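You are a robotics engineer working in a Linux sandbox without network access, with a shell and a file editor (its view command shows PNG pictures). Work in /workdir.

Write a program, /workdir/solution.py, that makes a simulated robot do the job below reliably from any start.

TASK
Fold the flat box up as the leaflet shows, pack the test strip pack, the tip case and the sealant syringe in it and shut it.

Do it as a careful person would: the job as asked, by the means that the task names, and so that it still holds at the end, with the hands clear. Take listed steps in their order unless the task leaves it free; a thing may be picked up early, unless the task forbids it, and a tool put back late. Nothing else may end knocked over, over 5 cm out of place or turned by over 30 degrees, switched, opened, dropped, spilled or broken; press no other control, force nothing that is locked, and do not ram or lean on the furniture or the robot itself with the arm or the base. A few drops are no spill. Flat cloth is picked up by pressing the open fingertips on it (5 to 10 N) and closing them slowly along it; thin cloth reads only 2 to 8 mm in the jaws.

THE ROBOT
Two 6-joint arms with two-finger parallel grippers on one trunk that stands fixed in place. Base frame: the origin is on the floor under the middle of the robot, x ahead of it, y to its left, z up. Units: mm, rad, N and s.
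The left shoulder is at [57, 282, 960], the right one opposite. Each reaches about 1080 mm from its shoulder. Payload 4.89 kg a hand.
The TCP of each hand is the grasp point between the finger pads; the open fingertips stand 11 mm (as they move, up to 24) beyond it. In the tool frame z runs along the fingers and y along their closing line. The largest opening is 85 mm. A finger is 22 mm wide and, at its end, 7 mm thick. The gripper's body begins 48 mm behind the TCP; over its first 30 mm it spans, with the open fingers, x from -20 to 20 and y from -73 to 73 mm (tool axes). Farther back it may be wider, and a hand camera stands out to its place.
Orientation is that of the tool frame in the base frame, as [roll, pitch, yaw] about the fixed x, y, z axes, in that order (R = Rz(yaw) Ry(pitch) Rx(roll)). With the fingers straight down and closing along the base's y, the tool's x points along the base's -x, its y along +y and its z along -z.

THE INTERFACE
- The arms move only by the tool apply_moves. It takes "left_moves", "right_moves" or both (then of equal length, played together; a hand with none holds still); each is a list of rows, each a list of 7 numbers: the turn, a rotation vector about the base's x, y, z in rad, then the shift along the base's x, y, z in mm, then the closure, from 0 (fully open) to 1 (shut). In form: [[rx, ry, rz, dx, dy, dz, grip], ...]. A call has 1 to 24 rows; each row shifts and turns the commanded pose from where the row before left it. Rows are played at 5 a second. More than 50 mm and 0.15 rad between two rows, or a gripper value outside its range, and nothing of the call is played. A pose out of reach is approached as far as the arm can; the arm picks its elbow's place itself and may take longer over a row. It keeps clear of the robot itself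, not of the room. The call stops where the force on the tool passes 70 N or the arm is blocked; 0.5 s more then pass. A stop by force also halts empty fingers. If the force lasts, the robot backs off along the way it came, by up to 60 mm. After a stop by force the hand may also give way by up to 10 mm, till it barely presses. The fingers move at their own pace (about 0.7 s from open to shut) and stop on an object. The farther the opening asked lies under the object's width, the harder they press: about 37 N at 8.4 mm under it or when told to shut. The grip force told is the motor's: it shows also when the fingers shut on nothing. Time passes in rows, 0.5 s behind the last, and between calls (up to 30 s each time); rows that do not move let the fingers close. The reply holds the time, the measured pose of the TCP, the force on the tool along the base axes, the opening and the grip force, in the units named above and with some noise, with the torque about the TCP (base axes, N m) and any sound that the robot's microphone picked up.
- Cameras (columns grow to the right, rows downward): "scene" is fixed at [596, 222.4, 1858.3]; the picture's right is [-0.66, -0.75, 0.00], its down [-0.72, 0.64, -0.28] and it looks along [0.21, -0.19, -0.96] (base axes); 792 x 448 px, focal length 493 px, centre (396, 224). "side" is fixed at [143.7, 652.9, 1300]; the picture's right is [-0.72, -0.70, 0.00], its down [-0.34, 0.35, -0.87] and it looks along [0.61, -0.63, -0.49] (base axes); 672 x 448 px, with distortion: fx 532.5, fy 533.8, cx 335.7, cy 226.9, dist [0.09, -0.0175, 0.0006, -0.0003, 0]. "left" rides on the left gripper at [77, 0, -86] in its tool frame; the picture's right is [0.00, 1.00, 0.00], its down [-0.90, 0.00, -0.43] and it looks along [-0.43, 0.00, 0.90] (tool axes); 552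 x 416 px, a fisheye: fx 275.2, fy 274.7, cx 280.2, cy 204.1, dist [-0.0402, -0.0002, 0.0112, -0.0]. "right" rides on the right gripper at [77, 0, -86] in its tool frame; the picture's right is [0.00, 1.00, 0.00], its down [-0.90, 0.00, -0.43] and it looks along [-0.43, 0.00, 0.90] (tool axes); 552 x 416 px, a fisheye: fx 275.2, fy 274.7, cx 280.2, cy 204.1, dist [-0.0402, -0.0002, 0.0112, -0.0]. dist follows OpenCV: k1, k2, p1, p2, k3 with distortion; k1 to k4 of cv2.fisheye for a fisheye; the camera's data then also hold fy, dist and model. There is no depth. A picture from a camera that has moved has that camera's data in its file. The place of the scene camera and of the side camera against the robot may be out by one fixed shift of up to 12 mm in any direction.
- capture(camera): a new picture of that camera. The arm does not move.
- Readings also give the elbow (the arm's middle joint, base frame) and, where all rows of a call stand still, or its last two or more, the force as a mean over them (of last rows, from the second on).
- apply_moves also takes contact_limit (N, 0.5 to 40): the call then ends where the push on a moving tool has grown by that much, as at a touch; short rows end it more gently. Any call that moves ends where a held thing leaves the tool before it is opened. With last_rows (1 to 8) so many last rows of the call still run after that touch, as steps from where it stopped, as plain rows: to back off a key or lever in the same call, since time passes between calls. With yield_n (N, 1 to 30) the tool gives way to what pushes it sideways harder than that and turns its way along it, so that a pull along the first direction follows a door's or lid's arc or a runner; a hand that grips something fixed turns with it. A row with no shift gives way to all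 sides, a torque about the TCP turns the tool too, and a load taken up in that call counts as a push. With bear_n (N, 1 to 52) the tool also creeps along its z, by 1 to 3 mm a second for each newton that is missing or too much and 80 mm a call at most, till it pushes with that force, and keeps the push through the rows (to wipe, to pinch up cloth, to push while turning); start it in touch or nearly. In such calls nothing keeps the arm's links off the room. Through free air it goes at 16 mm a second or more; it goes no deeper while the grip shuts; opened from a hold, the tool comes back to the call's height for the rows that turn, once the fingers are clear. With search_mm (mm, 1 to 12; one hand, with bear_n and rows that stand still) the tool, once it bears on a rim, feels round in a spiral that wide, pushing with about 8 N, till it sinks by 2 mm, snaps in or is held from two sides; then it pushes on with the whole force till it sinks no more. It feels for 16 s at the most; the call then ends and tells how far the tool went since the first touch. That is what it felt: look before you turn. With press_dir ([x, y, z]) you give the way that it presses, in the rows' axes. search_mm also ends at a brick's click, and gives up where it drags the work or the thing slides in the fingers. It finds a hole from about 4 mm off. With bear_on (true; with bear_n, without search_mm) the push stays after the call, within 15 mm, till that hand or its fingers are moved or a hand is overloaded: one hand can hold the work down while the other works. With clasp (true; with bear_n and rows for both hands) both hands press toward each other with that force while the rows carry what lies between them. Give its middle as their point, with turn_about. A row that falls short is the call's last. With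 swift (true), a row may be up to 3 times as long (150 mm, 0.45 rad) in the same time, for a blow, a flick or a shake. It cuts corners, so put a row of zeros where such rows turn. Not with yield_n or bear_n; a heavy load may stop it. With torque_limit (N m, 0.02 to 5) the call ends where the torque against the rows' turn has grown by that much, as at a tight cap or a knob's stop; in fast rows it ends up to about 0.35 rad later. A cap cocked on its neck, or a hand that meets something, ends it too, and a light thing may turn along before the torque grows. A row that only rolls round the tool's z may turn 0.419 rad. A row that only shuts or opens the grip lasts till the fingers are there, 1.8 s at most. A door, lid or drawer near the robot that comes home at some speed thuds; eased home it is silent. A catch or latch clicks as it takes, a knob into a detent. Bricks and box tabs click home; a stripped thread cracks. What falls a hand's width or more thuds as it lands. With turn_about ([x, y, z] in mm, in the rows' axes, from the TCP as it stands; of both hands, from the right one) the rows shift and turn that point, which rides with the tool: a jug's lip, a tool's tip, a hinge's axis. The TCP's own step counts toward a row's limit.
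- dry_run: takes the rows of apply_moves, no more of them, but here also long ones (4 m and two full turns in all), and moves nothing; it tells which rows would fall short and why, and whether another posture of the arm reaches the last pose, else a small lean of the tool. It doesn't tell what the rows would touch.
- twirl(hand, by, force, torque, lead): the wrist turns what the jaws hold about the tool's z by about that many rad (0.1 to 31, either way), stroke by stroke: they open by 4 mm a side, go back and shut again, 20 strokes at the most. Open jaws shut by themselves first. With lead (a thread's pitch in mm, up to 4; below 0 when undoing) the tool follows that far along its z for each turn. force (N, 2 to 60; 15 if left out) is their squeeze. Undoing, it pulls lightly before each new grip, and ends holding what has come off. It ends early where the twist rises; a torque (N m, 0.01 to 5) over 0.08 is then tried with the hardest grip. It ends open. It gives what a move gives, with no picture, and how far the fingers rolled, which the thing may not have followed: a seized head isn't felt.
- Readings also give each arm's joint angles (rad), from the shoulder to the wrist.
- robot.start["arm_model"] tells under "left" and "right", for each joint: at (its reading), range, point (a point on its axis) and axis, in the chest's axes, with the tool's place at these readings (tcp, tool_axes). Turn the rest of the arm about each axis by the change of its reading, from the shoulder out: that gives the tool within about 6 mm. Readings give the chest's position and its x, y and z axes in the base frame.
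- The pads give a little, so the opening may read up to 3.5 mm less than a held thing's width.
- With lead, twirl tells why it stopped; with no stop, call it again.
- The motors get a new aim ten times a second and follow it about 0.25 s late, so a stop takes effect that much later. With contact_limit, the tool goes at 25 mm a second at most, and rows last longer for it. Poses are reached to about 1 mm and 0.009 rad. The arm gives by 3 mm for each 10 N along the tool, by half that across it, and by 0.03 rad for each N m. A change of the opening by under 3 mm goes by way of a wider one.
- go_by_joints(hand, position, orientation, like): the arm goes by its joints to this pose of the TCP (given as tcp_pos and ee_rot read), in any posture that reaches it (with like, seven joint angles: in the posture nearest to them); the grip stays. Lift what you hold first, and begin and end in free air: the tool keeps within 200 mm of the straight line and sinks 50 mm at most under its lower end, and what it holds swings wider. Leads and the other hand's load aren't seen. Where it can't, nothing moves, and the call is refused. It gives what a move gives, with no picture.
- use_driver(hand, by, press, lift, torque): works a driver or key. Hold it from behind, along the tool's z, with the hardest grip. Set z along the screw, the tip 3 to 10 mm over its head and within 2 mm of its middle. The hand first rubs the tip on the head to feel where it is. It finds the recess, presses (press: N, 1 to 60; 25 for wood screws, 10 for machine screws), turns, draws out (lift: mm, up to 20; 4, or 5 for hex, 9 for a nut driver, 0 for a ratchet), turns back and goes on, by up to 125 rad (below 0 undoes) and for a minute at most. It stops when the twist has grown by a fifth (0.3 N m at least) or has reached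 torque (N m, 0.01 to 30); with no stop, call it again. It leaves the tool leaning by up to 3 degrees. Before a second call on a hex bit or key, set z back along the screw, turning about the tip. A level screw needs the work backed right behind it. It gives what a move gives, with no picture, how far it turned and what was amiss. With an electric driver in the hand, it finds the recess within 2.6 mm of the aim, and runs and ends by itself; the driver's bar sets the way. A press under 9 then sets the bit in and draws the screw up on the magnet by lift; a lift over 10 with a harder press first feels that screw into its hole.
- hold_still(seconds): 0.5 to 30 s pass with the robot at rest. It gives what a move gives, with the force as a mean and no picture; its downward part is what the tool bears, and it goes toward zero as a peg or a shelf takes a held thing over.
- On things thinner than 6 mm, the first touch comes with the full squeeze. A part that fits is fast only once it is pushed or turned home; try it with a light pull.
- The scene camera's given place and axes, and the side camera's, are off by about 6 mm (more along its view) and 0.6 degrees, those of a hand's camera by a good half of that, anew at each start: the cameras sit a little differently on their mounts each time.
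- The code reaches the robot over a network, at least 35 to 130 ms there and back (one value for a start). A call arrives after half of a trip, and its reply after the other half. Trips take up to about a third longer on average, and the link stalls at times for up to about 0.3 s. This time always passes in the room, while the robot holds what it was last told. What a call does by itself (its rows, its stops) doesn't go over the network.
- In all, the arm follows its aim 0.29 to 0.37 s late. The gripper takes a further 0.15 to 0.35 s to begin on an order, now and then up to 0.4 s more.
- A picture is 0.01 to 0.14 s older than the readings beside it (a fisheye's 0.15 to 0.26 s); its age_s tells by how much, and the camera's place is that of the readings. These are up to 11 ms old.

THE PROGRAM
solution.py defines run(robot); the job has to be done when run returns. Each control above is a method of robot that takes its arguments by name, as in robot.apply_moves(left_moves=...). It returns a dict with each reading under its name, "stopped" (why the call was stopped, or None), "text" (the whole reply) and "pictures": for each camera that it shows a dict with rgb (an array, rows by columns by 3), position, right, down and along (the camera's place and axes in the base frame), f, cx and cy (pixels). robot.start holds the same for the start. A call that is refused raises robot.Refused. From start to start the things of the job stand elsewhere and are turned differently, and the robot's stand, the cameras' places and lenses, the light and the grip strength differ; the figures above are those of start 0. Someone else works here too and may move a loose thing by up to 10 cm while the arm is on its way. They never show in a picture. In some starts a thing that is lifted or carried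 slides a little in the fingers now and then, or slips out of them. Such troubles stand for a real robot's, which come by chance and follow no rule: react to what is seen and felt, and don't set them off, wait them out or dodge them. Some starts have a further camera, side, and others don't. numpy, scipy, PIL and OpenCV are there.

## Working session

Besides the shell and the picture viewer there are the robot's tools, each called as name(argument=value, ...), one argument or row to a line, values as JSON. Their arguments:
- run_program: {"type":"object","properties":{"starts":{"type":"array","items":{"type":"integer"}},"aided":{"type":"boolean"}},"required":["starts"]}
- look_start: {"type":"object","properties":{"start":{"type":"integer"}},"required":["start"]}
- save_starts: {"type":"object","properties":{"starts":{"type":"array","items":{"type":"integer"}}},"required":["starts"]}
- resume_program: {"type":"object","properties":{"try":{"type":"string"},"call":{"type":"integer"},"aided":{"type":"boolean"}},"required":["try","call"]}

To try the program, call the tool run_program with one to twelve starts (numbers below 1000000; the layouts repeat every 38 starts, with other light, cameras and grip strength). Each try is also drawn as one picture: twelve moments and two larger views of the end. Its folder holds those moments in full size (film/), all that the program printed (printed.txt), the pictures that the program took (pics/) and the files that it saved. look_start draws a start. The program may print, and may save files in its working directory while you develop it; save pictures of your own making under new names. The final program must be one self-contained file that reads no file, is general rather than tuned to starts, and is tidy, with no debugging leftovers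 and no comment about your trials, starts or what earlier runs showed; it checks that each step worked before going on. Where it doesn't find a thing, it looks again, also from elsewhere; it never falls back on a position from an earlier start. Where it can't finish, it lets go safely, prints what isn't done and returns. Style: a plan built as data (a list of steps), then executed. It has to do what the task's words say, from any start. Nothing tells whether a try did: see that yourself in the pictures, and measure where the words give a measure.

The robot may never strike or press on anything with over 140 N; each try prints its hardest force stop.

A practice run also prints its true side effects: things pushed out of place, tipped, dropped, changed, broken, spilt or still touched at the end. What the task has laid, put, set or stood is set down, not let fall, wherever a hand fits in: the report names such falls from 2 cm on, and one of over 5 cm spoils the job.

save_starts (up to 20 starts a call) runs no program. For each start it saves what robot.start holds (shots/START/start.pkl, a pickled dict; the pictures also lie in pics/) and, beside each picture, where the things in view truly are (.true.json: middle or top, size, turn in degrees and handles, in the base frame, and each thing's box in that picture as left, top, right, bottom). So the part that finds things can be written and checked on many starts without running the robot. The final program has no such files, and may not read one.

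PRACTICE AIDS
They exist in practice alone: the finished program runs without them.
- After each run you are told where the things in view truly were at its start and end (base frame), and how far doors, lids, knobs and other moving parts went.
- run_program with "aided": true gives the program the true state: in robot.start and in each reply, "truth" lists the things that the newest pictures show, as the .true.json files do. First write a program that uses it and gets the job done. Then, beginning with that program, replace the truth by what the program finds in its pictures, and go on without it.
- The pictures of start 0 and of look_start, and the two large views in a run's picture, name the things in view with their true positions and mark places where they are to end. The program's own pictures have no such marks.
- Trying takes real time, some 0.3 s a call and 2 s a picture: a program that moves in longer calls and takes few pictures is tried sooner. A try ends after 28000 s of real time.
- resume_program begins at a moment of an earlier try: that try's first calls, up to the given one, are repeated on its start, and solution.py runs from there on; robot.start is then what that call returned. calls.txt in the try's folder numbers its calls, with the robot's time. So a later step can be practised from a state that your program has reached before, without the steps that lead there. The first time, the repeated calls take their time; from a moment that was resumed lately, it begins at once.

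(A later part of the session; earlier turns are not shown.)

resume_program(
  try="063_start78",
  call=247,
  aided=true,
)

```text
start 78: the program ran to its end; ended at 763 s after 80 calls; force stops 0; side effects: none; picture: runs/093_start78/film.png
truly, at the start (base frame, mm): flat box middle [725.0, -113.0, 741.0], turned 4.0 degrees; test strip pack middle [622.0, 311.0, 749.0], turned -63.0 degrees; flat box inside top [725.0, -111.0, 743.0], turned 4.0 degrees; tip case middle [835.0, -412.0, 750.0], turned 90.0 degrees; sealant syringe middle [583.0, -354.0, 750.0], turned -145.0 degrees; flat box left lid wing middle [597.0, 111.0, 741.0], turned to 0.0 degrees (shut 90.0, open 0.0); flat box lid flap middle [701.0, 223.0, 741.0], turned to 0.0 degrees (shut 90.0, open 0.0); flat box lid middle [709.0, 115.0, 741.0], turned to 0.0 degrees (shut 90.0, open 0.0); flat box left back ear middle [595.0, -6.0, 741.0], turned to 0.0 degrees (shut 90.0, open 0.0); flat box back wall middle [717.0, 4.0, 741.0], turned to -0.0 degrees (shut 90.0, open 0.0); flat box left front ear middle [612.0, -239.0, 741.0], turned to -0.0 degrees (shut 90.0, open 0.0); flat box right lid wing middle [820.0, 127.0, 741.0], turned to 0.0 degrees (shut 90.0, open 0.0); flat box inner wall middle [738.0, -287.0, 741.0], turned to -0.0 degrees (shut 90.0, open 0.0); flat box wall top middle [736.0, -259.0, 741.0], turned to -0.0 degrees (shut 90.0, open 0.0); flat box front wall middle [734.0, -230.0, 741.0], turned to -0.0 degrees (shut 90.0, open 0.0); flat box right back ear middle [838.0, 12.0, 741.0], turned to 0.0 degrees (shut 90.0, open 0.0)
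truly, at the end (base frame, mm): flat box middle [574.0, -146.0, 742.0], turned 0.0 degrees; test strip pack middle [622.0, 311.0, 749.0], turned -63.0 degrees; flat box inside top [574.0, -144.0, 743.0], turned 0.0 degrees; tip case middle [835.0, -412.0, 750.0], turned 90.0 degrees; sealant syringe middle [575.0, -439.0, 750.0], turned -90.0 degrees; flat box wall top middle [574.0, -235.0, 793.0], turned to 89.0 degrees (shut 90.0, open 0.0); flat box right side middle [671.0, -146.0, 767.0], turned to 89.1 degrees (shut 90.0, open 0.0); flat box inner wall middle [574.0, -231.0, 768.0], turned to 90.2 degrees (shut 90.0, open 0.0); flat box right front ear middle [642.0, -234.0, 767.0], turned to 89.6 degrees (shut 90.0, open 0.0); flat box right back ear middle [642.0, -58.0, 767.0], turned to 90.1 degrees (shut 90.0, open 0.0); flat box front wall middle [574.0, -238.0, 767.0], turned to 89.4 degrees (shut 90.0, open 0.0); flat box left side middle [477.0, -146.0, 767.0], turned to 89.1 degrees (shut 90.0, open 0.0); flat box left front ear middle [506.0, -235.0, 767.0], turned to 89.6 degrees (shut 90.0, open 0.0); flat box left back ear middle [505.0, -59.0, 767.0], turned to 91.1 degrees (shut 90.0, open 0.0); flat box back wall middle [574.0, -29.0, 742.0], turned to -0.0 degrees (shut 90.0, open 0.0); flat box lid middle [573.0, 83.0, 741.0], turned to 0.0 degrees (shut 90.0, open 0.0)
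truly, parts that move: flat box left lid wing turns from 90 (shut) to 0 (open) degrees: 0 at the start, -0.1 to 1.4 on the way, 0.1 at the end; flat box lid flap turns from 90 (shut) to 0 (open) degrees: 0 at the start, 0 to 0.1 on the way, -0 at the end; flat box lid turns from 90 (shut) to 0 (open) degrees: 0 at the start, -0.1 to 0.3 on the way, 0 at the end; flat box left back ear turns from 90 (shut) to 0 (open) degrees: 0 at the start, 0 to 157.5 on the way, 91.1 at the end; flat box back wall turns from 90 (shut) to 0 (open) degrees: -0 at the start, -0.1 to 0.8 on the way, -0 at the end; flat box left front ear turns from 90 (shut) to 0 (open) degrees: -0 at the start, -0 to 157.4 on the way, 89.6 at the end; flat box right lid wing turns from 90 (shut) to 0 (open) degrees: 0 at the start, 0 to 0.1 on the way, 0.1 at the end; flat box inner wall turns from 90 (shut) to 0 (open) degrees: -0 at the start, -0.4 to 110.8 on the way, 90.2 at the end
The box is folded, packed and shut.
```

```bash
cd /workdir && grep -B4 -A14 "^J" runs/093*/log.txt | cut -c1-100; tail -2 runs/093*/log.txt;  X="$(cat /tmp/x.txt)" dev/mk 063_start94 9 9
```

```text
#304 710s l 61,-69,16 F -0,1,1 w0 box=(573,-146,742,0,0) 
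#305 712s l 61,-69,17 F -0,-0,-0 w0 
#306 713s l 60,-68,15 F 0,-1,0 w0 
#307 716s l 59,-78,10 F 0,4,2 w0 box=(573,-147,742,0,0) 
J [  29.4   57.4    0.    77.   156.8   55.9 -138.4]
#308 718s l 59,-78,6 F -1,3,9 w0 box=(574,-147,742,0,0) 
#309 719s l 59,-78,6 F -2,1,10 w0 
#310 722s r 2,-86,17 F 0,0,0 w30 box=(574,-147,741,0,0) 
#311 723s r -14,-87,81 F -0,1,1 w30 
#312 727s r -39,-87,82 F 0,-1,1 w0 
#313 729s r -38,-86,66 F 0,1,-0 w0 
#314 730s r -40,-86,64 F -0,0,-0 w0 
#315 732s r -40,-86,55 F -1,-0,3 w0 WT=75 IW=105 
#316 738s r -40,-85,53 F -9,2,37 w0 WT=90 IW=90 !! heard: click, click
#317 739s r -40,-85,53 F -1,-1,36 w0 
#318 742s r -43,-85,68 F 1,0,-0 w0 
#319 744s l 60,-67,14 F -1,1,0 w0 box=(574,-146,742,0,0) FW=89 
#320 749s l 40,89,101 F -1,1,0 w0 
#321 751s l 39,88,240 F 1,-0,0 w0 
FIT#327 574.4 -144.5 -0.3 q0.98 {'near side': 90, 'far side': 91, 'front wall': 89} true (574, -146, 742, 0, 0)
PRINT The box is folded, packed and shut./workdir/runs/063_start94 call 219
```

resume_program(
  try="063_start94",
  call=219,
  aided=true,
)

```text
start 94: the program ran to its end; ended at 719 s after 76 calls; force stops 0; side effects: none; picture: runs/094_start94/film.png
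truly, at the start (base frame, mm): flat box middle [736.0, -169.0, 741.0], turned 7.0 degrees; test strip pack middle [770.0, 389.0, 749.0], turned -172.0 degrees; flat box inside top [736.0, -167.0, 743.0], turned 7.0 degrees; tip case middle [963.0, -431.0, 750.0], turned 8.0 degrees; sealant syringe middle [767.0, -432.0, 750.0], turned -101.0 degrees; flat box lid flap middle [693.0, 165.0, 741.0], turned to 0.0 degrees (shut 90.0, open 0.0); flat box lid middle [707.0, 59.0, 741.0], turned to 0.0 degrees (shut 90.0, open 0.0); flat box left lid wing middle [595.0, 48.0, 741.0], turned to 0.0 degrees (shut 90.0, open 0.0); flat box left front ear middle [630.0, -301.0, 741.0], turned to -0.0 degrees (shut 90.0, open 0.0); flat box right lid wing middle [817.0, 76.0, 741.0], turned to 0.0 degrees (shut 90.0, open 0.0); flat box back wall middle [721.0, -52.0, 741.0], turned to -0.0 degrees (shut 90.0, open 0.0); flat box left back ear middle [600.0, -68.0, 741.0], turned to 0.0 degrees (shut 90.0, open 0.0); flat box inner wall middle [758.0, -342.0, 741.0], turned to -0.0 degrees (shut 90.0, open 0.0); flat box wall top middle [754.0, -314.0, 741.0], turned to -0.0 degrees (shut 90.0, open 0.0); flat box left side middle [615.0, -184.0, 741.0], turned to 0.0 degrees (shut 90.0, open 0.0); flat box right back ear middle [842.0, -38.0, 741.0], turned to 0.0 degrees (shut 90.0, open 0.0)
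truly, at the end (base frame, mm): flat box middle [714.0, -86.0, 742.0], turned -1.0 degrees; test strip pack middle [770.0, 389.0, 749.0], turned -172.0 degrees; flat box inside top [714.0, -84.0, 743.0], turned -1.0 degrees; tip case middle [963.0, -431.0, 750.0], turned 8.0 degrees; sealant syringe middle [767.0, -432.0, 750.0], turned -101.0 degrees; flat box wall top middle [713.0, -174.0, 793.0], turned to 88.9 degrees (shut 90.0, open 0.0); flat box right side middle [811.0, -87.0, 767.0], turned to 89.1 degrees (shut 90.0, open 0.0); flat box inner wall middle [713.0, -171.0, 768.0], turned to 90.3 degrees (shut 90.0, open 0.0); flat box right front ear middle [780.0, -175.0, 767.0], turned to 89.6 degrees (shut 90.0, open 0.0); flat box right back ear middle [783.0, 1.0, 767.0], turned to 91.1 degrees (shut 90.0, open 0.0); flat box front wall middle [713.0, -178.0, 767.0], turned to 89.4 degrees (shut 90.0, open 0.0); flat box left side middle [617.0, -85.0, 767.0], turned to 89.1 degrees (shut 90.0, open 0.0); flat box left front ear middle [645.0, -173.0, 767.0], turned to 89.6 degrees (shut 90.0, open 0.0); flat box left back ear middle [646.0, 3.0, 767.0], turned to 90.3 degrees (shut 90.0, open 0.0); flat box back wall middle [715.0, 31.0, 742.0], turned to -0.0 degrees (shut 90.0, open 0.0); flat box lid flap middle [717.0, 251.0, 741.0], turned to 0.0 degrees (shut 90.0, open 0.0)
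truly, parts that move: flat box lid flap turns from 90 (shut) to 0 (open) degrees: 0 at the start, 0 to 0 on the way, 0 at the end; flat box lid turns from 90 (shut) to 0 (open) degrees: 0 at the start, -0.2 to 0.3 on the way, 0 at the end; flat box left lid wing turns from 90 (shut) to 0 (open) degrees: 0 at the start, -0.3 to 0.1 on the way, 0.1 at the end; flat box left front ear turns from 90 (shut) to 0 (open) degrees: -0 at the start, -0 to 158.2 on the way, 89.6 at the end; flat box right lid wing turns from 90 (shut) to 0 (open) degrees: 0 at the start, -0.1 to 0.1 on the way, 0.1 at the end; flat box back wall turns from 90 (shut) to 0 (open) degrees: -0 at the start, -0.1 to 1.3 on the way, -0 at the end; flat box left back ear turns from 90 (shut) to 0 (open) degrees: 0 at the start, 0 to 156.2 on the way, 90.3 at the end; flat box inner wall turns from 90 (shut) to 0 (open) degrees: -0 at the start, -0.4 to 108.3 on the way, 90.3 at the end
The box is folded, packed and shut.
```

```bash
cd /workdir && grep -B4 -A14 "^J" runs/094*/log.txt | cut -c1-100; tail -2 runs/094*/log.txt
```

```text
#272 661s l -1,88,73 F -0,0,0 w85 box=(713,-86,742,0,0) 
#273 667s l 60,-67,17 F -0,1,-0 w0 box=(714,-86,742,0,0) 
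#274 668s l 60,-67,16 F 0,-0,-0 w0 box=(713,-86,742,0,0) 
#275 671s l 61,-78,9 F 0,4,1 w0 box=(714,-88,742,0,0) 
J [  20.9   65.8    0.    56.6  139.2   52.7 -148.5]
#276 673s l 61,-79,5 F -0,4,10 w0 box=(714,-88,742,-1,0) 
#277 675s l 61,-78,6 F -1,1,11 w0 
#278 677s r -0,-85,16 F -0,-2,0 w30 box=(714,-88,741,-1,0) IW=105 WT=75 
#279 679s r -16,-85,81 F -0,-1,-0 w30 
#280 683s r -40,-84,81 F 1,0,0 w0 
#281 685s r -41,-85,65 F 0,-1,0 w0 
#282 686s r -40,-85,64 F 0,0,0 w0 
#283 688s r -40,-86,56 F -1,0,2 w0 
#284 694s r -40,-85,53 F -9,-1,37 w0 WT=90 IW=90 !! heard: click, click
#285 695s r -40,-85,53 F -1,0,37 w0 
#286 698s r -43,-85,66 F -0,1,-1 w0 
#287 700s l 60,-67,13 F 0,0,0 w0 box=(714,-86,742,-1,0) FW=89 
#288 706s l 41,88,100 F -0,-0,-0 w0 
#289 707s l 41,89,240 F -0,0,0 w0 
FIT#295 713.1 -85.6 -0.9 q0.98 {'near side': 91, 'far side': 90, 'front wall': 88} true (714, -86, 742, -1, 0)
PRINT The box is folded, packed and shut.
```

```bash
cd /workdir && cat src/*.py > solution.py && python3 -m py_compile solution.py && (python3 -m pyflakes solution.py 2>&1 | head) ; cp solution.py dev/solution095.py; cp -r src dev/src095; sed -n '/^def pin_sides/,/^def raise_back/p' solution.py; awk 'length>125' solution.py | wc -l
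```

```text
python3.13: No module named pyflakes
def pin_sides(bench):
    """The front hand holds the near side upright; the rear hand draws up the far one and bears on both back ears."""
    def tip(angle):
        along, inward, finger = (41.8, 53.9, 42.5) if angle < 62 else (45.1, 47.7, 49.5)
        out, height = crease_point(angle, along, -inward)
        return np.array([SIDE_X + out - finger, EAR_Y, height - 2.0])

    bench.hold(bench.rear, 70, 35)
    box, rest = bench.box, bench.angles["far side"]
    pinch(bench.front, box, PANELS["near side"], -30, 24, tool(90))
    bench.rear.lift_off()
    bench.rear.hop(box, tip(rest) + UP * 12, tool(-90), OPEN, via=[(40, 250)])
    for angle in np.linspace(rest, 90, 5):
        bench.rear.move(box, tip(angle), step=3)
    bench.rear.press(9)
    if not 38 < box.local(bench.rear.tip)[2] < 53:
        raise Trouble("the rear hand does not rest on the back ears")
    bench.front.move(ROOM, ROOM.local(bench.front.tip), width=30, settle=3)
    bench.front.hop(box, (-100, -150, 108), tool(45), exact=False)
    view = bench.look(bench.front, box, (40, -130, 200))
    if min(search_angle([view], box, bench.angles, f"{side} side") for side in SIGNS) < 75:
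        raise Trouble("a side is not held upright")


def curl_wall(hand, box):
    """Raise the straight front wall and bend it over the ears, opening the hand so that it ends astride the wall."""
    def tip(roof, width):
        top = min(90.0, 0.72 * (roof - 90))
        along, corner = (36.0, 7.0) if roof <= 180 else (29.0, 0.0)
        out, height = crease_point(91, 51.1) + crease_point(91 + top, 6.9) + crease_point(roof, along, 1.5) - [0, 3.0]
        return np.array([0.0, -WALL_Y - out - corner - width / 2, height])

    heave(hand, box, FRONT, 30, (12, 17))
    hand.move(box, [tip(roof, 0) for roof in range(105, 166, 15)], step=1.5)
    for width in (12, 24, 36, 48):
        hand.move(box, tip(165, width), width=width, step=3, settle=1)
    hand.move(box, [tip(roof, 48) for roof in (180, 190, 200, 210)], step=4)


def gather_wall(hand, box):
    """Get astride a front wall that has been rolled over before, whether it has sprung open again or not."""
    def pose(out, lean, width):
        return FRONT.point(out - width / 2 * cos(lean), 38 + width / 2 * sin(lean)), tool(lean_y=-lean), width

    hand.hop(box, *pose(65, 40, OPEN), height=130)
    for out, lean, width in ((0, 40, OPEN), (0, 40, 70), (0, 40, 54), (2, 20, 48), (12, 0, 48)):
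        hand.move(box, *pose(out, lean, width), step=4)


def squeeze_wall(hand, box):
    """Squeeze the inner wall against the front wall, rocking the hand so that the tabs ride over the floor."""
    for _ in range(4):
        hand.move(box, (0, -80, 14), tool(lean_y=10), 28, step=3)
        for lean in (10, 5, 0, -4, 0):
            hand.move(box, (0, -86 + lean / 4, 14), tool(lean_y=lean), 0, step=3, settle=4)
        if hand.read("grip_width") < 11.5:
            break


def seat_tabs(bench):
    """The rear hand chocks the squeezed wall at its foot, so that the front hand can let go and press the tabs home.

    Returns whether they clicked; if not, the front hand is astride the wall again.
    """
    front, rear, box, slant = bench.front, bench.rear, bench.box, tool(-175, 0, 40)
    rear.lift_off()
    wall = box.local(front.measured_tip())[1]
    way_in = [(40, EAR_Y, 100), (60, 10, 85), (60, wall + 30, 60), (60, wall + 18, 16)]
    rots = [tool(-90), slant, slant, slant]
    rear.move(box, way_in, rots, 0, step=20)
    rear.true_up()
    rear.move(box, (60, wall + 6, 8), step=2)
    rear.press(10)
    front.move(box, (0, wall, 15), width=30, settle=4)
    front.move(box, (-15, wall, 80))
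    front.hop(box, (-40, wall, 64), tool(90), 0, height=80)
    front.move(box, (-40, wall, 55), step=2)
    front.press(38, rows=22)
    front.lift_off()
    if not bench.rig.heard_click:
        front.move(box, (-40, wall, 80), tool(), 30)
        front.hop(box, (0, wall, 14), height=80)
    rear.lift_off(box.axes @ (0, 12, 14))
    rear.move(box, way_in[2::-1], rots[2::-1], step=20)
    return bench.rig.heard_click


def look_at_walls(bench):
    bench.park(bench.rear)
    bench.inspect(bench.front, 0, WALLS)


def roll_front(bench):
    """With the sides held upright: raise the front wall, roll it over the ears and press its tabs into the slots."""
    pin_sides(bench)
    hand, box = bench.front, bench.box
    if bench.angles["inner wall"] > 25:
        gather_wall(hand, box)
    else:
        curl_wall(hand, box)
    bench.angles.update(ROLLED)
    hand.move(box, (0, -84.5, 15), step=3)
    hand.move(box, (0, -79, 14), width=36, step=2)
    for _ in range(4):
        squeeze_wall(hand, box)
        if seat_tabs(bench):
            break
    else:
        hand.move(box, (0, -86, 20), width=OPEN, settle=4)
        raise Trouble("the tabs do not click home")
    bench.angles.update(TRAY)
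    look_at_walls(bench)
    if min(bench.angles[name] for name in TRAY) < 80:
        raise Trouble("the tray does not stand")


def raise_back(bench):
0
```

run_program(
  starts=[9006,9047,9088,9129,9170,9211,9252,9293,9334,9375,9416,9457],
)

```text
start 9006: the program ran to its end; ended at 1183 s after 502 calls; force stops 0; side effects: none; picture: runs/095_start9006/film.png
truly, at the start (base frame, mm): flat box middle [811.0, -83.0, 741.0], turned 23.0 degrees; test strip pack middle [710.0, 434.0, 749.0], turned -3.0 degrees; flat box inside top [810.0, -81.0, 743.0], turned 23.0 degrees; tip case middle [921.0, -322.0, 750.0], turned 173.0 degrees; sealant syringe middle [808.0, -438.0, 750.0], turned -47.0 degrees; flat box lid flap middle [677.0, 226.0, 741.0], turned to 0.0 degrees (shut 90.0, open 0.0); flat box left lid wing middle [616.0, 86.0, 741.0], turned to 0.0 degrees (shut 90.0, open 0.0); flat box lid middle [720.0, 128.0, 741.0], turned to 0.0 degrees (shut 90.0, open 0.0); flat box right lid wing middle [822.0, 175.0, 741.0], turned to 0.0 degrees (shut 90.0, open 0.0); flat box left back ear middle [653.0, -24.0, 741.0], turned to 0.0 degrees (shut 90.0, open 0.0); flat box back wall middle [764.0, 25.0, 741.0], turned to -0.0 degrees (shut 90.0, open 0.0); flat box left front ear middle [745.0, -239.0, 741.0], turned to -0.0 degrees (shut 90.0, open 0.0); flat box right back ear middle [877.0, 73.0, 741.0], turned to 0.0 degrees (shut 90.0, open 0.0); flat box left side middle [699.0, -131.0, 741.0], turned to 0.0 degrees (shut 90.0, open 0.0); flat box inner wall middle [880.0, -243.0, 741.0], turned to -0.0 degrees (shut 90.0, open 0.0); flat box wall top middle [869.0, -217.0, 741.0], turned to -0.0 degrees (shut 90.0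, open 0.0)
truly, at the end (base frame, mm): flat box middle [708.0, -76.0, 741.0], turned 0.0 degrees; test strip pack middle [680.0, -20.0, 752.0], turned -1.0 degrees; flat box inside top [708.0, -74.0, 743.0], turned 0.0 degrees; tip case middle [752.0, -72.0, 753.0], turned 179.0 degrees; sealant syringe middle [687.0, -115.0, 753.0], turned -90.0 degrees; flat box wall top middle [707.0, -164.0, 793.0], turned to 88.3 degrees (shut 90.0, open 0.0); flat box front wall middle [707.0, -167.0, 767.0], turned to 89.4 degrees (shut 90.0, open 0.0); flat box right front ear middle [775.0, -165.0, 767.0], turned to 89.6 degrees (shut 90.0, open 0.0); flat box inner wall middle [707.0, -160.0, 768.0], turned to 90.9 degrees (shut 90.0, open 0.0); flat box lid flap middle [707.0, -156.0, 772.0], turned to 87.3 degrees (shut 90.0, open 0.0); flat box left front ear middle [640.0, -163.0, 767.0], turned to 89.6 degrees (shut 90.0, open 0.0); flat box lid middle [708.0, -68.0, 793.0], turned to 92.4 degrees (shut 90.0, open 0.0); flat box right lid wing middle [799.0, -73.0, 773.0], turned to 92.4 degrees (shut 90.0, open 0.0); flat box right side middle [805.0, -76.0, 767.0], turned to 89.2 degrees (shut 90.0, open 0.0); flat box left lid wing middle [617.0, -71.0, 773.0], turned to 92.5 degrees (shut 90.0, open 0.0); flat box left side middle [611.0, -75.0, 767.0], turned to 89.2 degrees (shut 90.0, open 0.0)
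truly, parts that move: flat box lid flap turns from 90 (shut) to 0 (open) degrees: 0 at the start, -0.1 to 97.6 on the way, 87.3 at the end; flat box left lid wing turns from 90 (shut) to 0 (open) degrees: 0 at the start, -0.3 to 161 on the way, 92.5 at the end; flat box lid turns from 90 (shut) to 0 (open) degrees: 0 at the start, -1.2 to 92.4 on the way, 92.4 at the end; flat box right lid wing turns from 90 (shut) to 0 (open) degrees: 0 at the start, -0.1 to 161 on the way, 92.4 at the end; flat box left back ear turns from 90 (shut) to 0 (open) degrees: 0 at the start, 0 to 156 on the way, 89.5 at the end; flat box back wall turns from 90 (shut) to 0 (open) degrees: -0 at the start, -0.2 to 90.5 on the way, 87.5 at the end; flat box left front ear turns from 90 (shut) to 0 (open) degrees: -0 at the start, -0 to 157.3 on the way, 89.6 at the end; flat box right back ear turns from 90 (shut) to 0 (open) degrees: 0 at the start, 0 to 156.9 on the way, 89.5 at the end
The box is folded, packed and shut.

start 9047: the program ran to its end; ended at 1224 s after 533 calls; force stops 0; side effects: none; picture: runs/095_start9047/film.png
truly, at the start (base frame, mm): flat box middle [723.0, -102.0, 741.0], turned 14.0 degrees; test strip pack middle [692.0, 318.0, 749.0], turned -140.0 degrees; flat box inside top [722.0, -100.0, 743.0], turned 14.0 degrees; tip case middle [598.0, -409.0, 750.0], turned 61.0 degrees; sealant syringe middle [831.0, -435.0, 750.0], turned 106.0 degrees; flat box left lid wing middle [558.0, 97.0, 741.0], turned to 0.0 degrees (shut 90.0, open 0.0); flat box lid middle [668.0, 121.0, 741.0], turned to 0.0 degrees (shut 90.0, open 0.0); flat box left back ear middle [576.0, -18.0, 741.0], turned to 0.0 degrees (shut 90.0,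 open 0.0); flat box lid flap middle [642.0, 225.0, 741.0], turned to 0.0 degrees (shut 90.0, open 0.0); flat box left front ear middle [632.0, -245.0, 741.0], turned to -0.0 degrees (shut 90.0, open 0.0); flat box back wall middle [695.0, 12.0, 741.0], turned to -0.0 degrees (shut 90.0, open 0.0); flat box inner wall middle [765.0, -271.0, 741.0], turned to -0.0 degrees (shut 90.0, open 0.0); flat box wall top middle [758.0, -244.0, 741.0], turned to -0.0 degrees (shut 90.0, open 0.0); flat box right lid wing middle [776.0, 151.0, 741.0], turned to 0.0 degrees (shut 90.0, open 0.0); flat box left side middle [604.0, -131.0, 741.0], turned to 0.0 degrees (shut 90.0, open 0.0); flat box front wall middle [751.0, -216.0, 741.0], turned to -0.0 degrees (shut 90.0, open 0.0)
truly, at the end (base frame, mm): flat box middle [663.0, -96.0, 741.0], turned 0.0 degrees; test strip pack middle [634.0, -41.0, 752.0], turned 179.0 degrees; flat box inside top [663.0, -95.0, 743.0], turned 0.0 degrees; tip case middle [708.0, -93.0, 753.0], turned -1.0 degrees; sealant syringe middle [643.0, -137.0, 753.0], turned 90.0 degrees; flat box wall top middle [663.0, -185.0, 793.0], turned to 88.3 degrees (shut 90.0, open 0.0); flat box front wall middle [663.0, -188.0, 767.0], turned to 89.4 degrees (shut 90.0, open 0.0); flat box right front ear middle [730.0, -185.0, 767.0], turned to 89.6 degrees (shut 90.0, open 0.0); flat box inner wall middle [663.0, -181.0, 768.0], turned to 90.9 degrees (shut 90.0, open 0.0); flat box lid flap middle [663.0, -177.0, 771.0], turned to 87.2 degrees (shut 90.0, open 0.0); flat box left front ear middle [595.0, -184.0, 767.0], turned to 89.6 degrees (shut 90.0, open 0.0); flat box lid middle [663.0, -89.0, 792.0], turned to 92.5 degrees (shut 90.0,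 open 0.0); flat box right lid wing middle [754.0, -93.0, 773.0], turned to 93.5 degrees (shut 90.0, open 0.0); flat box right side middle [760.0, -97.0, 767.0], turned to 89.3 degrees (shut 90.0, open 0.0); flat box left lid wing middle [572.0, -92.0, 772.0], turned to 91.3 degrees (shut 90.0, open 0.0); flat box left side middle [566.0, -96.0, 767.0], turned to 89.3 degrees (shut 90.0, open 0.0)
truly, parts that move: flat box left lid wing turns from 90 (shut) to 0 (open) degrees: 0 at the start, -0.2 to 159.1 on the way, 91.3 at the end; flat box lid turns from 90 (shut) to 0 (open) degrees: 0 at the start, -1.2 to 92.5 on the way, 92.5 at the end; flat box left back ear turns from 90 (shut) to 0 (open) degrees: 0 at the start, 0 to 159 on the way, 89.6 at the end; flat box lid flap turns from 90 (shut) to 0 (open) degrees: 0 at the start, -0.1 to 95.5 on the way, 87.2 at the end; flat box left front ear turns from 90 (shut) to 0 (open) degrees: -0 at the start, -0 to 156.9 on the way, 89.6 at the end; flat box back wall turns from 90 (shut) to 0 (open) degrees: -0 at the start, -0.3 to 90.5 on the way, 87.5 at the end; flat box inner wall turns from 90 (shut) to 0 (open) degrees: -0 at the start, -0.3 to 111.4 on the way, 90.9 at the end; flat box wall top turns from 90 (shut) to 0 (open) degrees: -0 at the start, -0 to 98 on the way, 88.3 at the end
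The box is folded, packed and shut.

start 9088: the program ran to its end; ended at 1185 s after 514 calls; force stops 0; side effects: none; picture: runs/095_start9088/film.png
truly, at the start (base frame, mm): flat box middle [633.0, -6.0, 741.0], turned 1.0 degrees; test strip pack middle [619.0, 445.0, 749.0], turned -70.0 degrees; flat box inside top [633.0, -5.0, 743.0], turned 1.0 degrees; tip case middle [533.0, -480.0, 750.0], turned -166.0 degrees; sealant syringe middle [670.0, -330.0, 750.0], turned 149.0 degrees; flat box left back ear middle [509.0, 108.0, 741.0], turned to 0.0 degrees (shut 90.0, open 0.0); flat box back wall middle [631.0, 111.0, 741.0], turned to -0.0 degrees (shut 90.0, open 0.0); flat box left lid wing middle [516.0, 224.0, 741.0], turned to 0.0 degrees (shut 90.0, open 0.0); flat box lid middle [628.0, 223.0, 741.0], turned to 0.0 degrees (shut 90.0, open 0.0); flat box left side middle [511.0, -9.0, 741.0], turned to 0.0 degrees (shut 90.0, open 0.0); flat box inner wall middle [637.0, -181.0, 741.0], turned to -0.0 degrees (shut 90.0, open 0.0); flat box left front ear middle [514.0, -126.0, 741.0], turned to -0.0 degrees (shut 90.0, open 0.0); flat box wall top middle [636.0, -153.0, 741.0], turned to -0.0 degrees (shut 90.0, open 0.0); flat box front wall middle [636.0, -124.0, 741.0], turned to -0.0 degrees (shut 90.0, open 0.0); flat box right back ear middle [753.0, 113.0, 741.0], turned to 0.0 degrees (shut 90.0, open 0.0); flat box lid flap middle [626.0, 330.0, 741.0], turned to 0.0 degrees (shut 90.0, open 0.0)
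truly, at the end (base frame, mm): flat box middle [565.0, -15.0, 741.0], turned -1.0 degrees; test strip pack middle [541.0, 43.0, 752.0], turned 0.0 degrees; flat box inside top [565.0, -13.0, 743.0], turned -1.0 degrees; tip case middle [613.0, -11.0, 753.0], turned 179.0 degrees; sealant syringe middle [544.0, -54.0, 753.0], turned 89.0 degrees; flat box wall top middle [564.0, -103.0, 793.0], turned to 88.1 degrees (shut 90.0, open 0.0); flat box front wall middle [564.0, -106.0, 767.0], turned to 89.4 degrees (shut 90.0, open 0.0); flat box right front ear middle [631.0, -104.0, 767.0], turned to 89.6 degrees (shut 90.0, open 0.0); flat box inner wall middle [564.0, -99.0, 768.0], turned to 91.1 degrees (shut 90.0, open 0.0); flat box lid flap middle [564.0, -95.0, 770.0], turned to 86.9 degrees (shut 90.0, open 0.0); flat box left front ear middle [496.0, -102.0, 767.0], turned to 89.6 degrees (shut 90.0, open 0.0); flat box back wall middle [567.0, 78.0, 767.0], turned to 87.6 degrees (shut 90.0, open 0.0); flat box right back ear middle [635.0, 73.0, 767.0], turned to 89.5 degrees (shut 90.0, open 0.0); flat box left back ear middle [499.0, 75.0, 767.0], turned to 89.5 degrees (shut 90.0, open 0.0)
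truly, parts that move: flat box left back ear turns from 90 (shut) to 0 (open) degrees: 0 at the start, 0 to 155.3 on the way, 89.5 at the end; flat box back wall turns from 90 (shut) to 0 (open) degrees: -0 at the start, -0.3 to 90.5 on the way, 87.6 at the end; flat box left lid wing turns from 90 (shut) to 0 (open) degrees: 0 at the start, -0.3 to 158.9 on the way, 91.2 at the end; flat box lid turns from 90 (shut) to 0 (open) degrees: 0 at the start, -1.1 to 92.8 on the way, 92.8 at the end; flat box left side turns from 90 (shut) to 0 (open) degrees: 0 at the start, 0 to 92 on the way, 89.3 at the end; flat box inner wall turns from 90 (shut) to 0 (open) degrees: -0 at the start, -0.3 to 110.7 on the way, 91.1 at the end; flat box left front ear turns from 90 (shut) to 0 (open) degrees: -0 at the start, -0 to 159 on the way, 89.6 at the end; flat box wall top turns from 90 (shut) to 0 (open) degrees: -0 at the start, -0 to 97.8 on the way, 88.1 at the end
The box is folded, packed and shut.

start 9129: the program ran to its end; ended at 1335 s after 564 calls; force stops 0; side effects: none; picture: runs/095_start9129/film.png
truly, at the start (base frame, mm): flat box middle [794.0, -70.0, 741.0], turned 17.0 degrees; test strip pack middle [758.0, 383.0, 749.0], turned -118.0 degrees; flat box inside top [793.0, -68.0, 743.0], turned 17.0 degrees; tip case middle [912.0, -399.0, 750.0], turned 71.0 degrees; sealant syringe middle [689.0, -409.0, 750.0], turned 1.0 degrees; flat box left lid wing middle [620.0, 121.0, 741.0], turned to 0.0 degrees (shut 90.0, open 0.0); flat box left front ear middle [710.0, -217.0, 741.0], turned to -0.0 degrees (shut 90.0, open 0.0); flat box left back ear middle [643.0, 7.0, 741.0], turned to 0.0 degrees (shut 90.0,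 open 0.0); flat box lid middle [728.0, 150.0, 741.0], turned to 0.0 degrees (shut 90.0, open 0.0); flat box lid flap middle [697.0, 253.0, 741.0], turned to 0.0 degrees (shut 90.0, open 0.0); flat box left side middle [677.0, -105.0, 741.0], turned to 0.0 degrees (shut 90.0, open 0.0); flat box back wall middle [760.0, 43.0, 741.0], turned to -0.0 degrees (shut 90.0, open 0.0); flat box inner wall middle [844.0, -237.0, 741.0], turned to -0.0 degrees (shut 90.0, open 0.0); flat box wall top middle [835.0, -210.0, 741.0], turned to -0.0 degrees (shut 90.0, open 0.0); flat box front wall middle [827.0, -182.0, 741.0], turned to -0.0 degrees (shut 90.0, open 0.0); flat box right lid wing middle [834.0, 185.0, 741.0], turned to 0.0 degrees (shut 90.0, open 0.0)
truly, at the end (base frame, mm): flat box middle [666.0, -69.0, 741.0], turned -1.0 degrees; test strip pack middle [640.0, -15.0, 752.0], turned 179.0 degrees; flat box inside top [666.0, -67.0, 743.0], turned -1.0 degrees; tip case middle [714.0, -65.0, 753.0], turned 1.0 degrees; sealant syringe middle [646.0, -107.0, 753.0], turned -91.0 degrees; flat box wall top middle [665.0, -157.0, 793.0], turned to 88.1 degrees (shut 90.0, open 0.0); flat box front wall middle [665.0, -160.0, 767.0], turned to 89.4 degrees (shut 90.0, open 0.0); flat box right front ear middle [733.0, -158.0, 767.0], turned to 89.6 degrees (shut 90.0, open 0.0); flat box inner wall middle [665.0, -153.0, 768.0], turned to 91.1 degrees (shut 90.0, open 0.0); flat box lid flap middle [665.0, -149.0, 773.0], turned to 87.7 degrees (shut 90.0, open 0.0); flat box left front ear middle [597.0, -156.0, 767.0], turned to 89.6 degrees (shut 90.0, open 0.0); flat box lid middle [666.0, -61.0, 793.0], turned to 91.9 degrees (shut 90.0, open 0.0);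 flat box right lid wing middle [757.0, -66.0, 773.0], turned to 92.3 degrees (shut 90.0, open 0.0); flat box right side middle [763.0, -70.0, 767.0], turned to 89.2 degrees (shut 90.0, open 0.0); flat box left lid wing middle [575.0, -64.0, 773.0], turned to 94.2 degrees (shut 90.0, open 0.0); flat box left side middle [569.0, -68.0, 767.0], turned to 89.2 degrees (shut 90.0, open 0.0)
truly, parts that move: flat box left lid wing turns from 90 (shut) to 0 (open) degrees: 0 at the start, -0.4 to 164 on the way, 94.2 at the end; flat box left front ear turns from 90 (shut) to 0 (open) degrees: -0 at the start, -0.1 to 156.8 on the way, 89.6 at the end; flat box left back ear turns from 90 (shut) to 0 (open) degrees: 0 at the start, 0 to 156.3 on the way, 89.5 at the end; flat box lid turns from 90 (shut) to 0 (open) degrees: 0 at the start, -1 to 91.9 on the way, 91.9 at the end; flat box lid flap turns from 90 (shut) to 0 (open) degrees: 0 at the start, -0.1 to 100.2 on the way, 87.7 at the end; flat box left side turns from 90 (shut) to 0 (open) degrees: 0 at the start, -0.1 to 92 on the way, 89.2 at the end; flat box back wall turns from 90 (shut) to 0 (open) degrees: -0 at the start, -0 to 90.5 on the way, 87.5 at the end; flat box inner wall turns from 90 (shut) to 0 (open) degrees: -0 at the start, -0.4 to 112.1 on the way, 91.1 at the end
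pack the tip case: the fingers do not get down beside the tip case
The box is folded, packed and shut.

start 9170: the program ran to its end; ended at 1218 s after 517 calls; force stops 0; side effects: none; picture: runs/095_start9170/film.png
truly, at the start (base frame, mm): flat box middle [766.0, -89.0, 741.0], turned 12.0 degrees; test strip pack middle [690.0, 350.0, 749.0], turned -154.0 degrees; flat box inside top [765.0, -87.0, 743.0], turned 12.0 degrees; tip case middle [837.0, -411.0, 750.0], turned 166.0 degrees; sealant syringe middle [719.0, -460.0, 750.0], turned 92.0 degrees; flat box left lid wing middle [608.0, 115.0, 741.0], turned to 0.0 degrees (shut 90.0, open 0.0); flat box left back ear middle [622.0, 0.0, 741.0], turned to 0.0 degrees (shut 90.0, open 0.0); flat box lid middle [718.0, 135.0, 741.0], turned to 0.0 degrees (shut 90.0, open 0.0); flat box lid flap middle [696.0, 240.0, 741.0], turned to 0.0 degrees (shut 90.0, open 0.0); flat box back wall middle [741.0, 26.0, 741.0], turned to -0.0 degrees (shut 90.0, open 0.0); flat box left front ear middle [671.0, -229.0, 741.0], turned to -0.0 degrees (shut 90.0, open 0.0); flat box inner wall middle [802.0, -260.0, 741.0], turned to -0.0 degrees (shut 90.0, open 0.0); flat box left side middle [646.0, -114.0, 741.0], turned to 0.0 degrees (shut 90.0, open 0.0); flat box wall top middle [796.0, -232.0, 741.0], turned to -0.0 degrees (shut 90.0, open 0.0); flat box front wall middle [790.0, -204.0, 741.0], turned to -0.0 degrees (shut 90.0, open 0.0); flat box right lid wing middle [827.0, 162.0, 741.0], turned to 0.0 degrees (shut 90.0, open 0.0)
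truly, at the end (base frame, mm): flat box middle [617.0, -88.0, 741.0], turned -1.0 degrees; test strip pack middle [588.0, -32.0, 752.0], turned 178.0 degrees; flat box inside top [617.0, -86.0, 743.0], turned -1.0 degrees; tip case middle [664.0, -84.0, 753.0], turned 178.0 degrees; sealant syringe middle [598.0, -126.0, 753.0], turned 89.0 degrees; flat box wall top middle [615.0, -176.0, 793.0], turned to 88.2 degrees (shut 90.0, open 0.0); flat box front wall middle [614.0, -180.0, 767.0], turned to 89.4 degrees (shut 90.0, open 0.0); flat box right front ear middle [682.0, -178.0, 767.0], turned to 89.6 degrees (shut 90.0, open 0.0); flat box inner wall middle [615.0, -173.0, 768.0], turned to 91.0 degrees (shut 90.0, open 0.0); flat box lid flap middle [615.0, -168.0, 771.0], turned to 87.0 degrees (shut 90.0, open 0.0); flat box left front ear middle [547.0, -175.0, 767.0], turned to 89.6 degrees (shut 90.0, open 0.0); flat box lid middle [617.0, -81.0, 792.0], turned to 92.7 degrees (shut 90.0, open 0.0); flat box right lid wing middle [708.0, -86.0, 772.0], turned to 91.6 degrees (shut 90.0, open 0.0); flat box right side middle [713.0, -90.0, 767.0], turned to 89.3 degrees (shut 90.0, open 0.0); flat box left lid wing middle [526.0, -82.0, 772.0], turned to 93.9 degrees (shut 90.0, open 0.0); flat box left side middle [520.0, -86.0, 767.0], turned to 89.3 degrees (shut 90.0, open 0.0)
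truly, parts that move: flat box left lid wing turns from 90 (shut) to 0 (open) degrees: 0 at the start, -0.4 to 163.7 on the way, 93.9 at the end; flat box left back ear turns from 90 (shut) to 0 (open) degrees: 0 at the start, 0 to 155.5 on the way, 89.5 at the end; flat box lid turns from 90 (shut) to 0 (open) degrees: 0 at the start, -1.1 to 92.7 on the way, 92.7 at the end; flat box lid flap turns from 90 (shut) to 0 (open) degrees: 0 at the start, 0 to 101.1 on the way, 87 at the end; flat box back wall turns from 90 (shut) to 0 (open) degrees: -0 at the start, -0.3 to 90.5 on the way, 87.6 at the end; flat box left front ear turns from 90 (shut) to 0 (open) degrees: -0 at the start, -0 to 159.5 on the way, 89.6 at the end; flat box inner wall turns from 90 (shut) to 0 (open) degrees: -0 at the start, -0.5 to 110.2 on the way, 91 at the end; flat box left side turns from 90 (shut) to 0 (open) degrees: 0 at the start, -0.1 to 92 on the way, 89.3 at the end
The box is folded, packed and shut.

start 9211: the program ran to its end; ended at 1480 s after 621 calls; force stops 1, the hardest at 77 N; side effects: none; picture: runs/095_start9211/film.png
truly, at the start (base frame, mm): flat box middle [698.0, -18.0, 741.0], turned -31.0 degrees; test strip pack middle [703.0, 458.0, 749.0], turned -74.0 degrees; flat box inside top [699.0, -16.0, 743.0], turned -31.0 degrees; tip case middle [832.0, -266.0, 750.0], turned 172.0 degrees; sealant syringe middle [736.0, -371.0, 750.0], turned -177.0 degrees; flat box left lid wing middle [723.0, 239.0, 741.0], turned to 0.0 degrees (shut 90.0, open 0.0); flat box left back ear middle [655.0, 145.0, 741.0], turned to 0.0 degrees (shut 90.0, open 0.0); flat box lid middle [817.0, 178.0, 741.0], turned to 0.0 degrees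 (shut 90.0, open 0.0); flat box back wall middle [759.0, 82.0, 741.0], turned to -0.0 degrees (shut 90.0, open 0.0); flat box inner wall middle [607.0, -167.0, 741.0], turned to -0.0 degrees (shut 90.0, open 0.0); flat box wall top middle [622.0, -143.0, 741.0], turned to -0.0 degrees (shut 90.0, open 0.0); flat box lid flap middle [873.0, 270.0, 741.0], turned to 0.0 degrees (shut 90.0, open 0.0); flat box left side middle [594.0, 46.0, 741.0], turned to 0.0 degrees (shut 90.0, open 0.0); flat box front wall middle [637.0, -118.0, 741.0], turned to -0.0 degrees (shut 90.0, open 0.0); flat box right front ear middle [741.0, -182.0, 741.0], turned to -0.0 degrees (shut 90.0, open 0.0); flat box right lid wing middle [915.0, 123.0, 741.0], turned to 0.0 degrees (shut 90.0, open 0.0)
truly, at the end (base frame, mm): flat box middle [610.0, -8.0, 741.0], turned -2.0 degrees; test strip pack middle [584.0, 48.0, 752.0], turned -2.0 degrees; flat box inside top [610.0, -6.0, 743.0], turned -2.0 degrees; tip case middle [659.0, -5.0, 753.0], turned 178.0 degrees; sealant syringe middle [587.0, -47.0, 753.0], turned -92.0 degrees; flat box wall top middle [607.0, -97.0, 792.0], turned to 93.7 degrees (shut 90.0, open 0.0); flat box right front ear middle [674.0, -99.0, 767.0], turned to 89.6 degrees (shut 90.0, open 0.0); flat box front wall middle [607.0, -100.0, 767.0], turned to 89.5 degrees (shut 90.0, open 0.0); flat box inner wall middle [607.0, -93.0, 767.0], turned to 85.5 degrees (shut 90.0, open 0.0); flat box lid flap middle [607.0, -88.0, 773.0], turned to 87.6 degrees (shut 90.0, open 0.0); flat box back wall middle [613.0, 85.0, 767.0], turned to 87.5 degrees (shut 90.0, open 0.0); flat box left front ear middle [540.0, -94.0, 767.0], turned to 89.6 degrees (shut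 90.0, open 0.0); flat box right back ear middle [681.0, 78.0, 767.0], turned to 89.4 degrees (shut 90.0, open 0.0); flat box left back ear middle [545.0, 83.0, 767.0], turned to 89.4 degrees (shut 90.0, open 0.0)
truly, parts that move: flat box left lid wing turns from 90 (shut) to 0 (open) degrees: 0 at the start, -0.5 to 165 on the way, 94.8 at the end; flat box left back ear turns from 90 (shut) to 0 (open) degrees: 0 at the start, 0 to 155.6 on the way, 89.4 at the end; flat box lid turns from 90 (shut) to 0 (open) degrees: 0 at the start, -1.2 to 92 on the way, 92 at the end; flat box back wall turns from 90 (shut) to 0 (open) degrees: -0 at the start, -0.2 to 90.5 on the way, 87.5 at the end; flat box inner wall turns from 90 (shut) to 0 (open) degrees: -0 at the start, -1.5 to 108.9 on the way, 85.5 at the end; flat box wall top turns from 90 (shut) to 0 (open) degrees: -0 at the start, -0 to 97.9 on the way, 93.7 at the end; flat box lid flap turns from 90 (shut) to 0 (open) degrees: 0 at the start, 0 to 104.3 on the way, 87.6 at the end; flat box left side turns from 90 (shut) to 0 (open) degrees: 0 at the start, -0.1 to 92 on the way, 89.6 at the end
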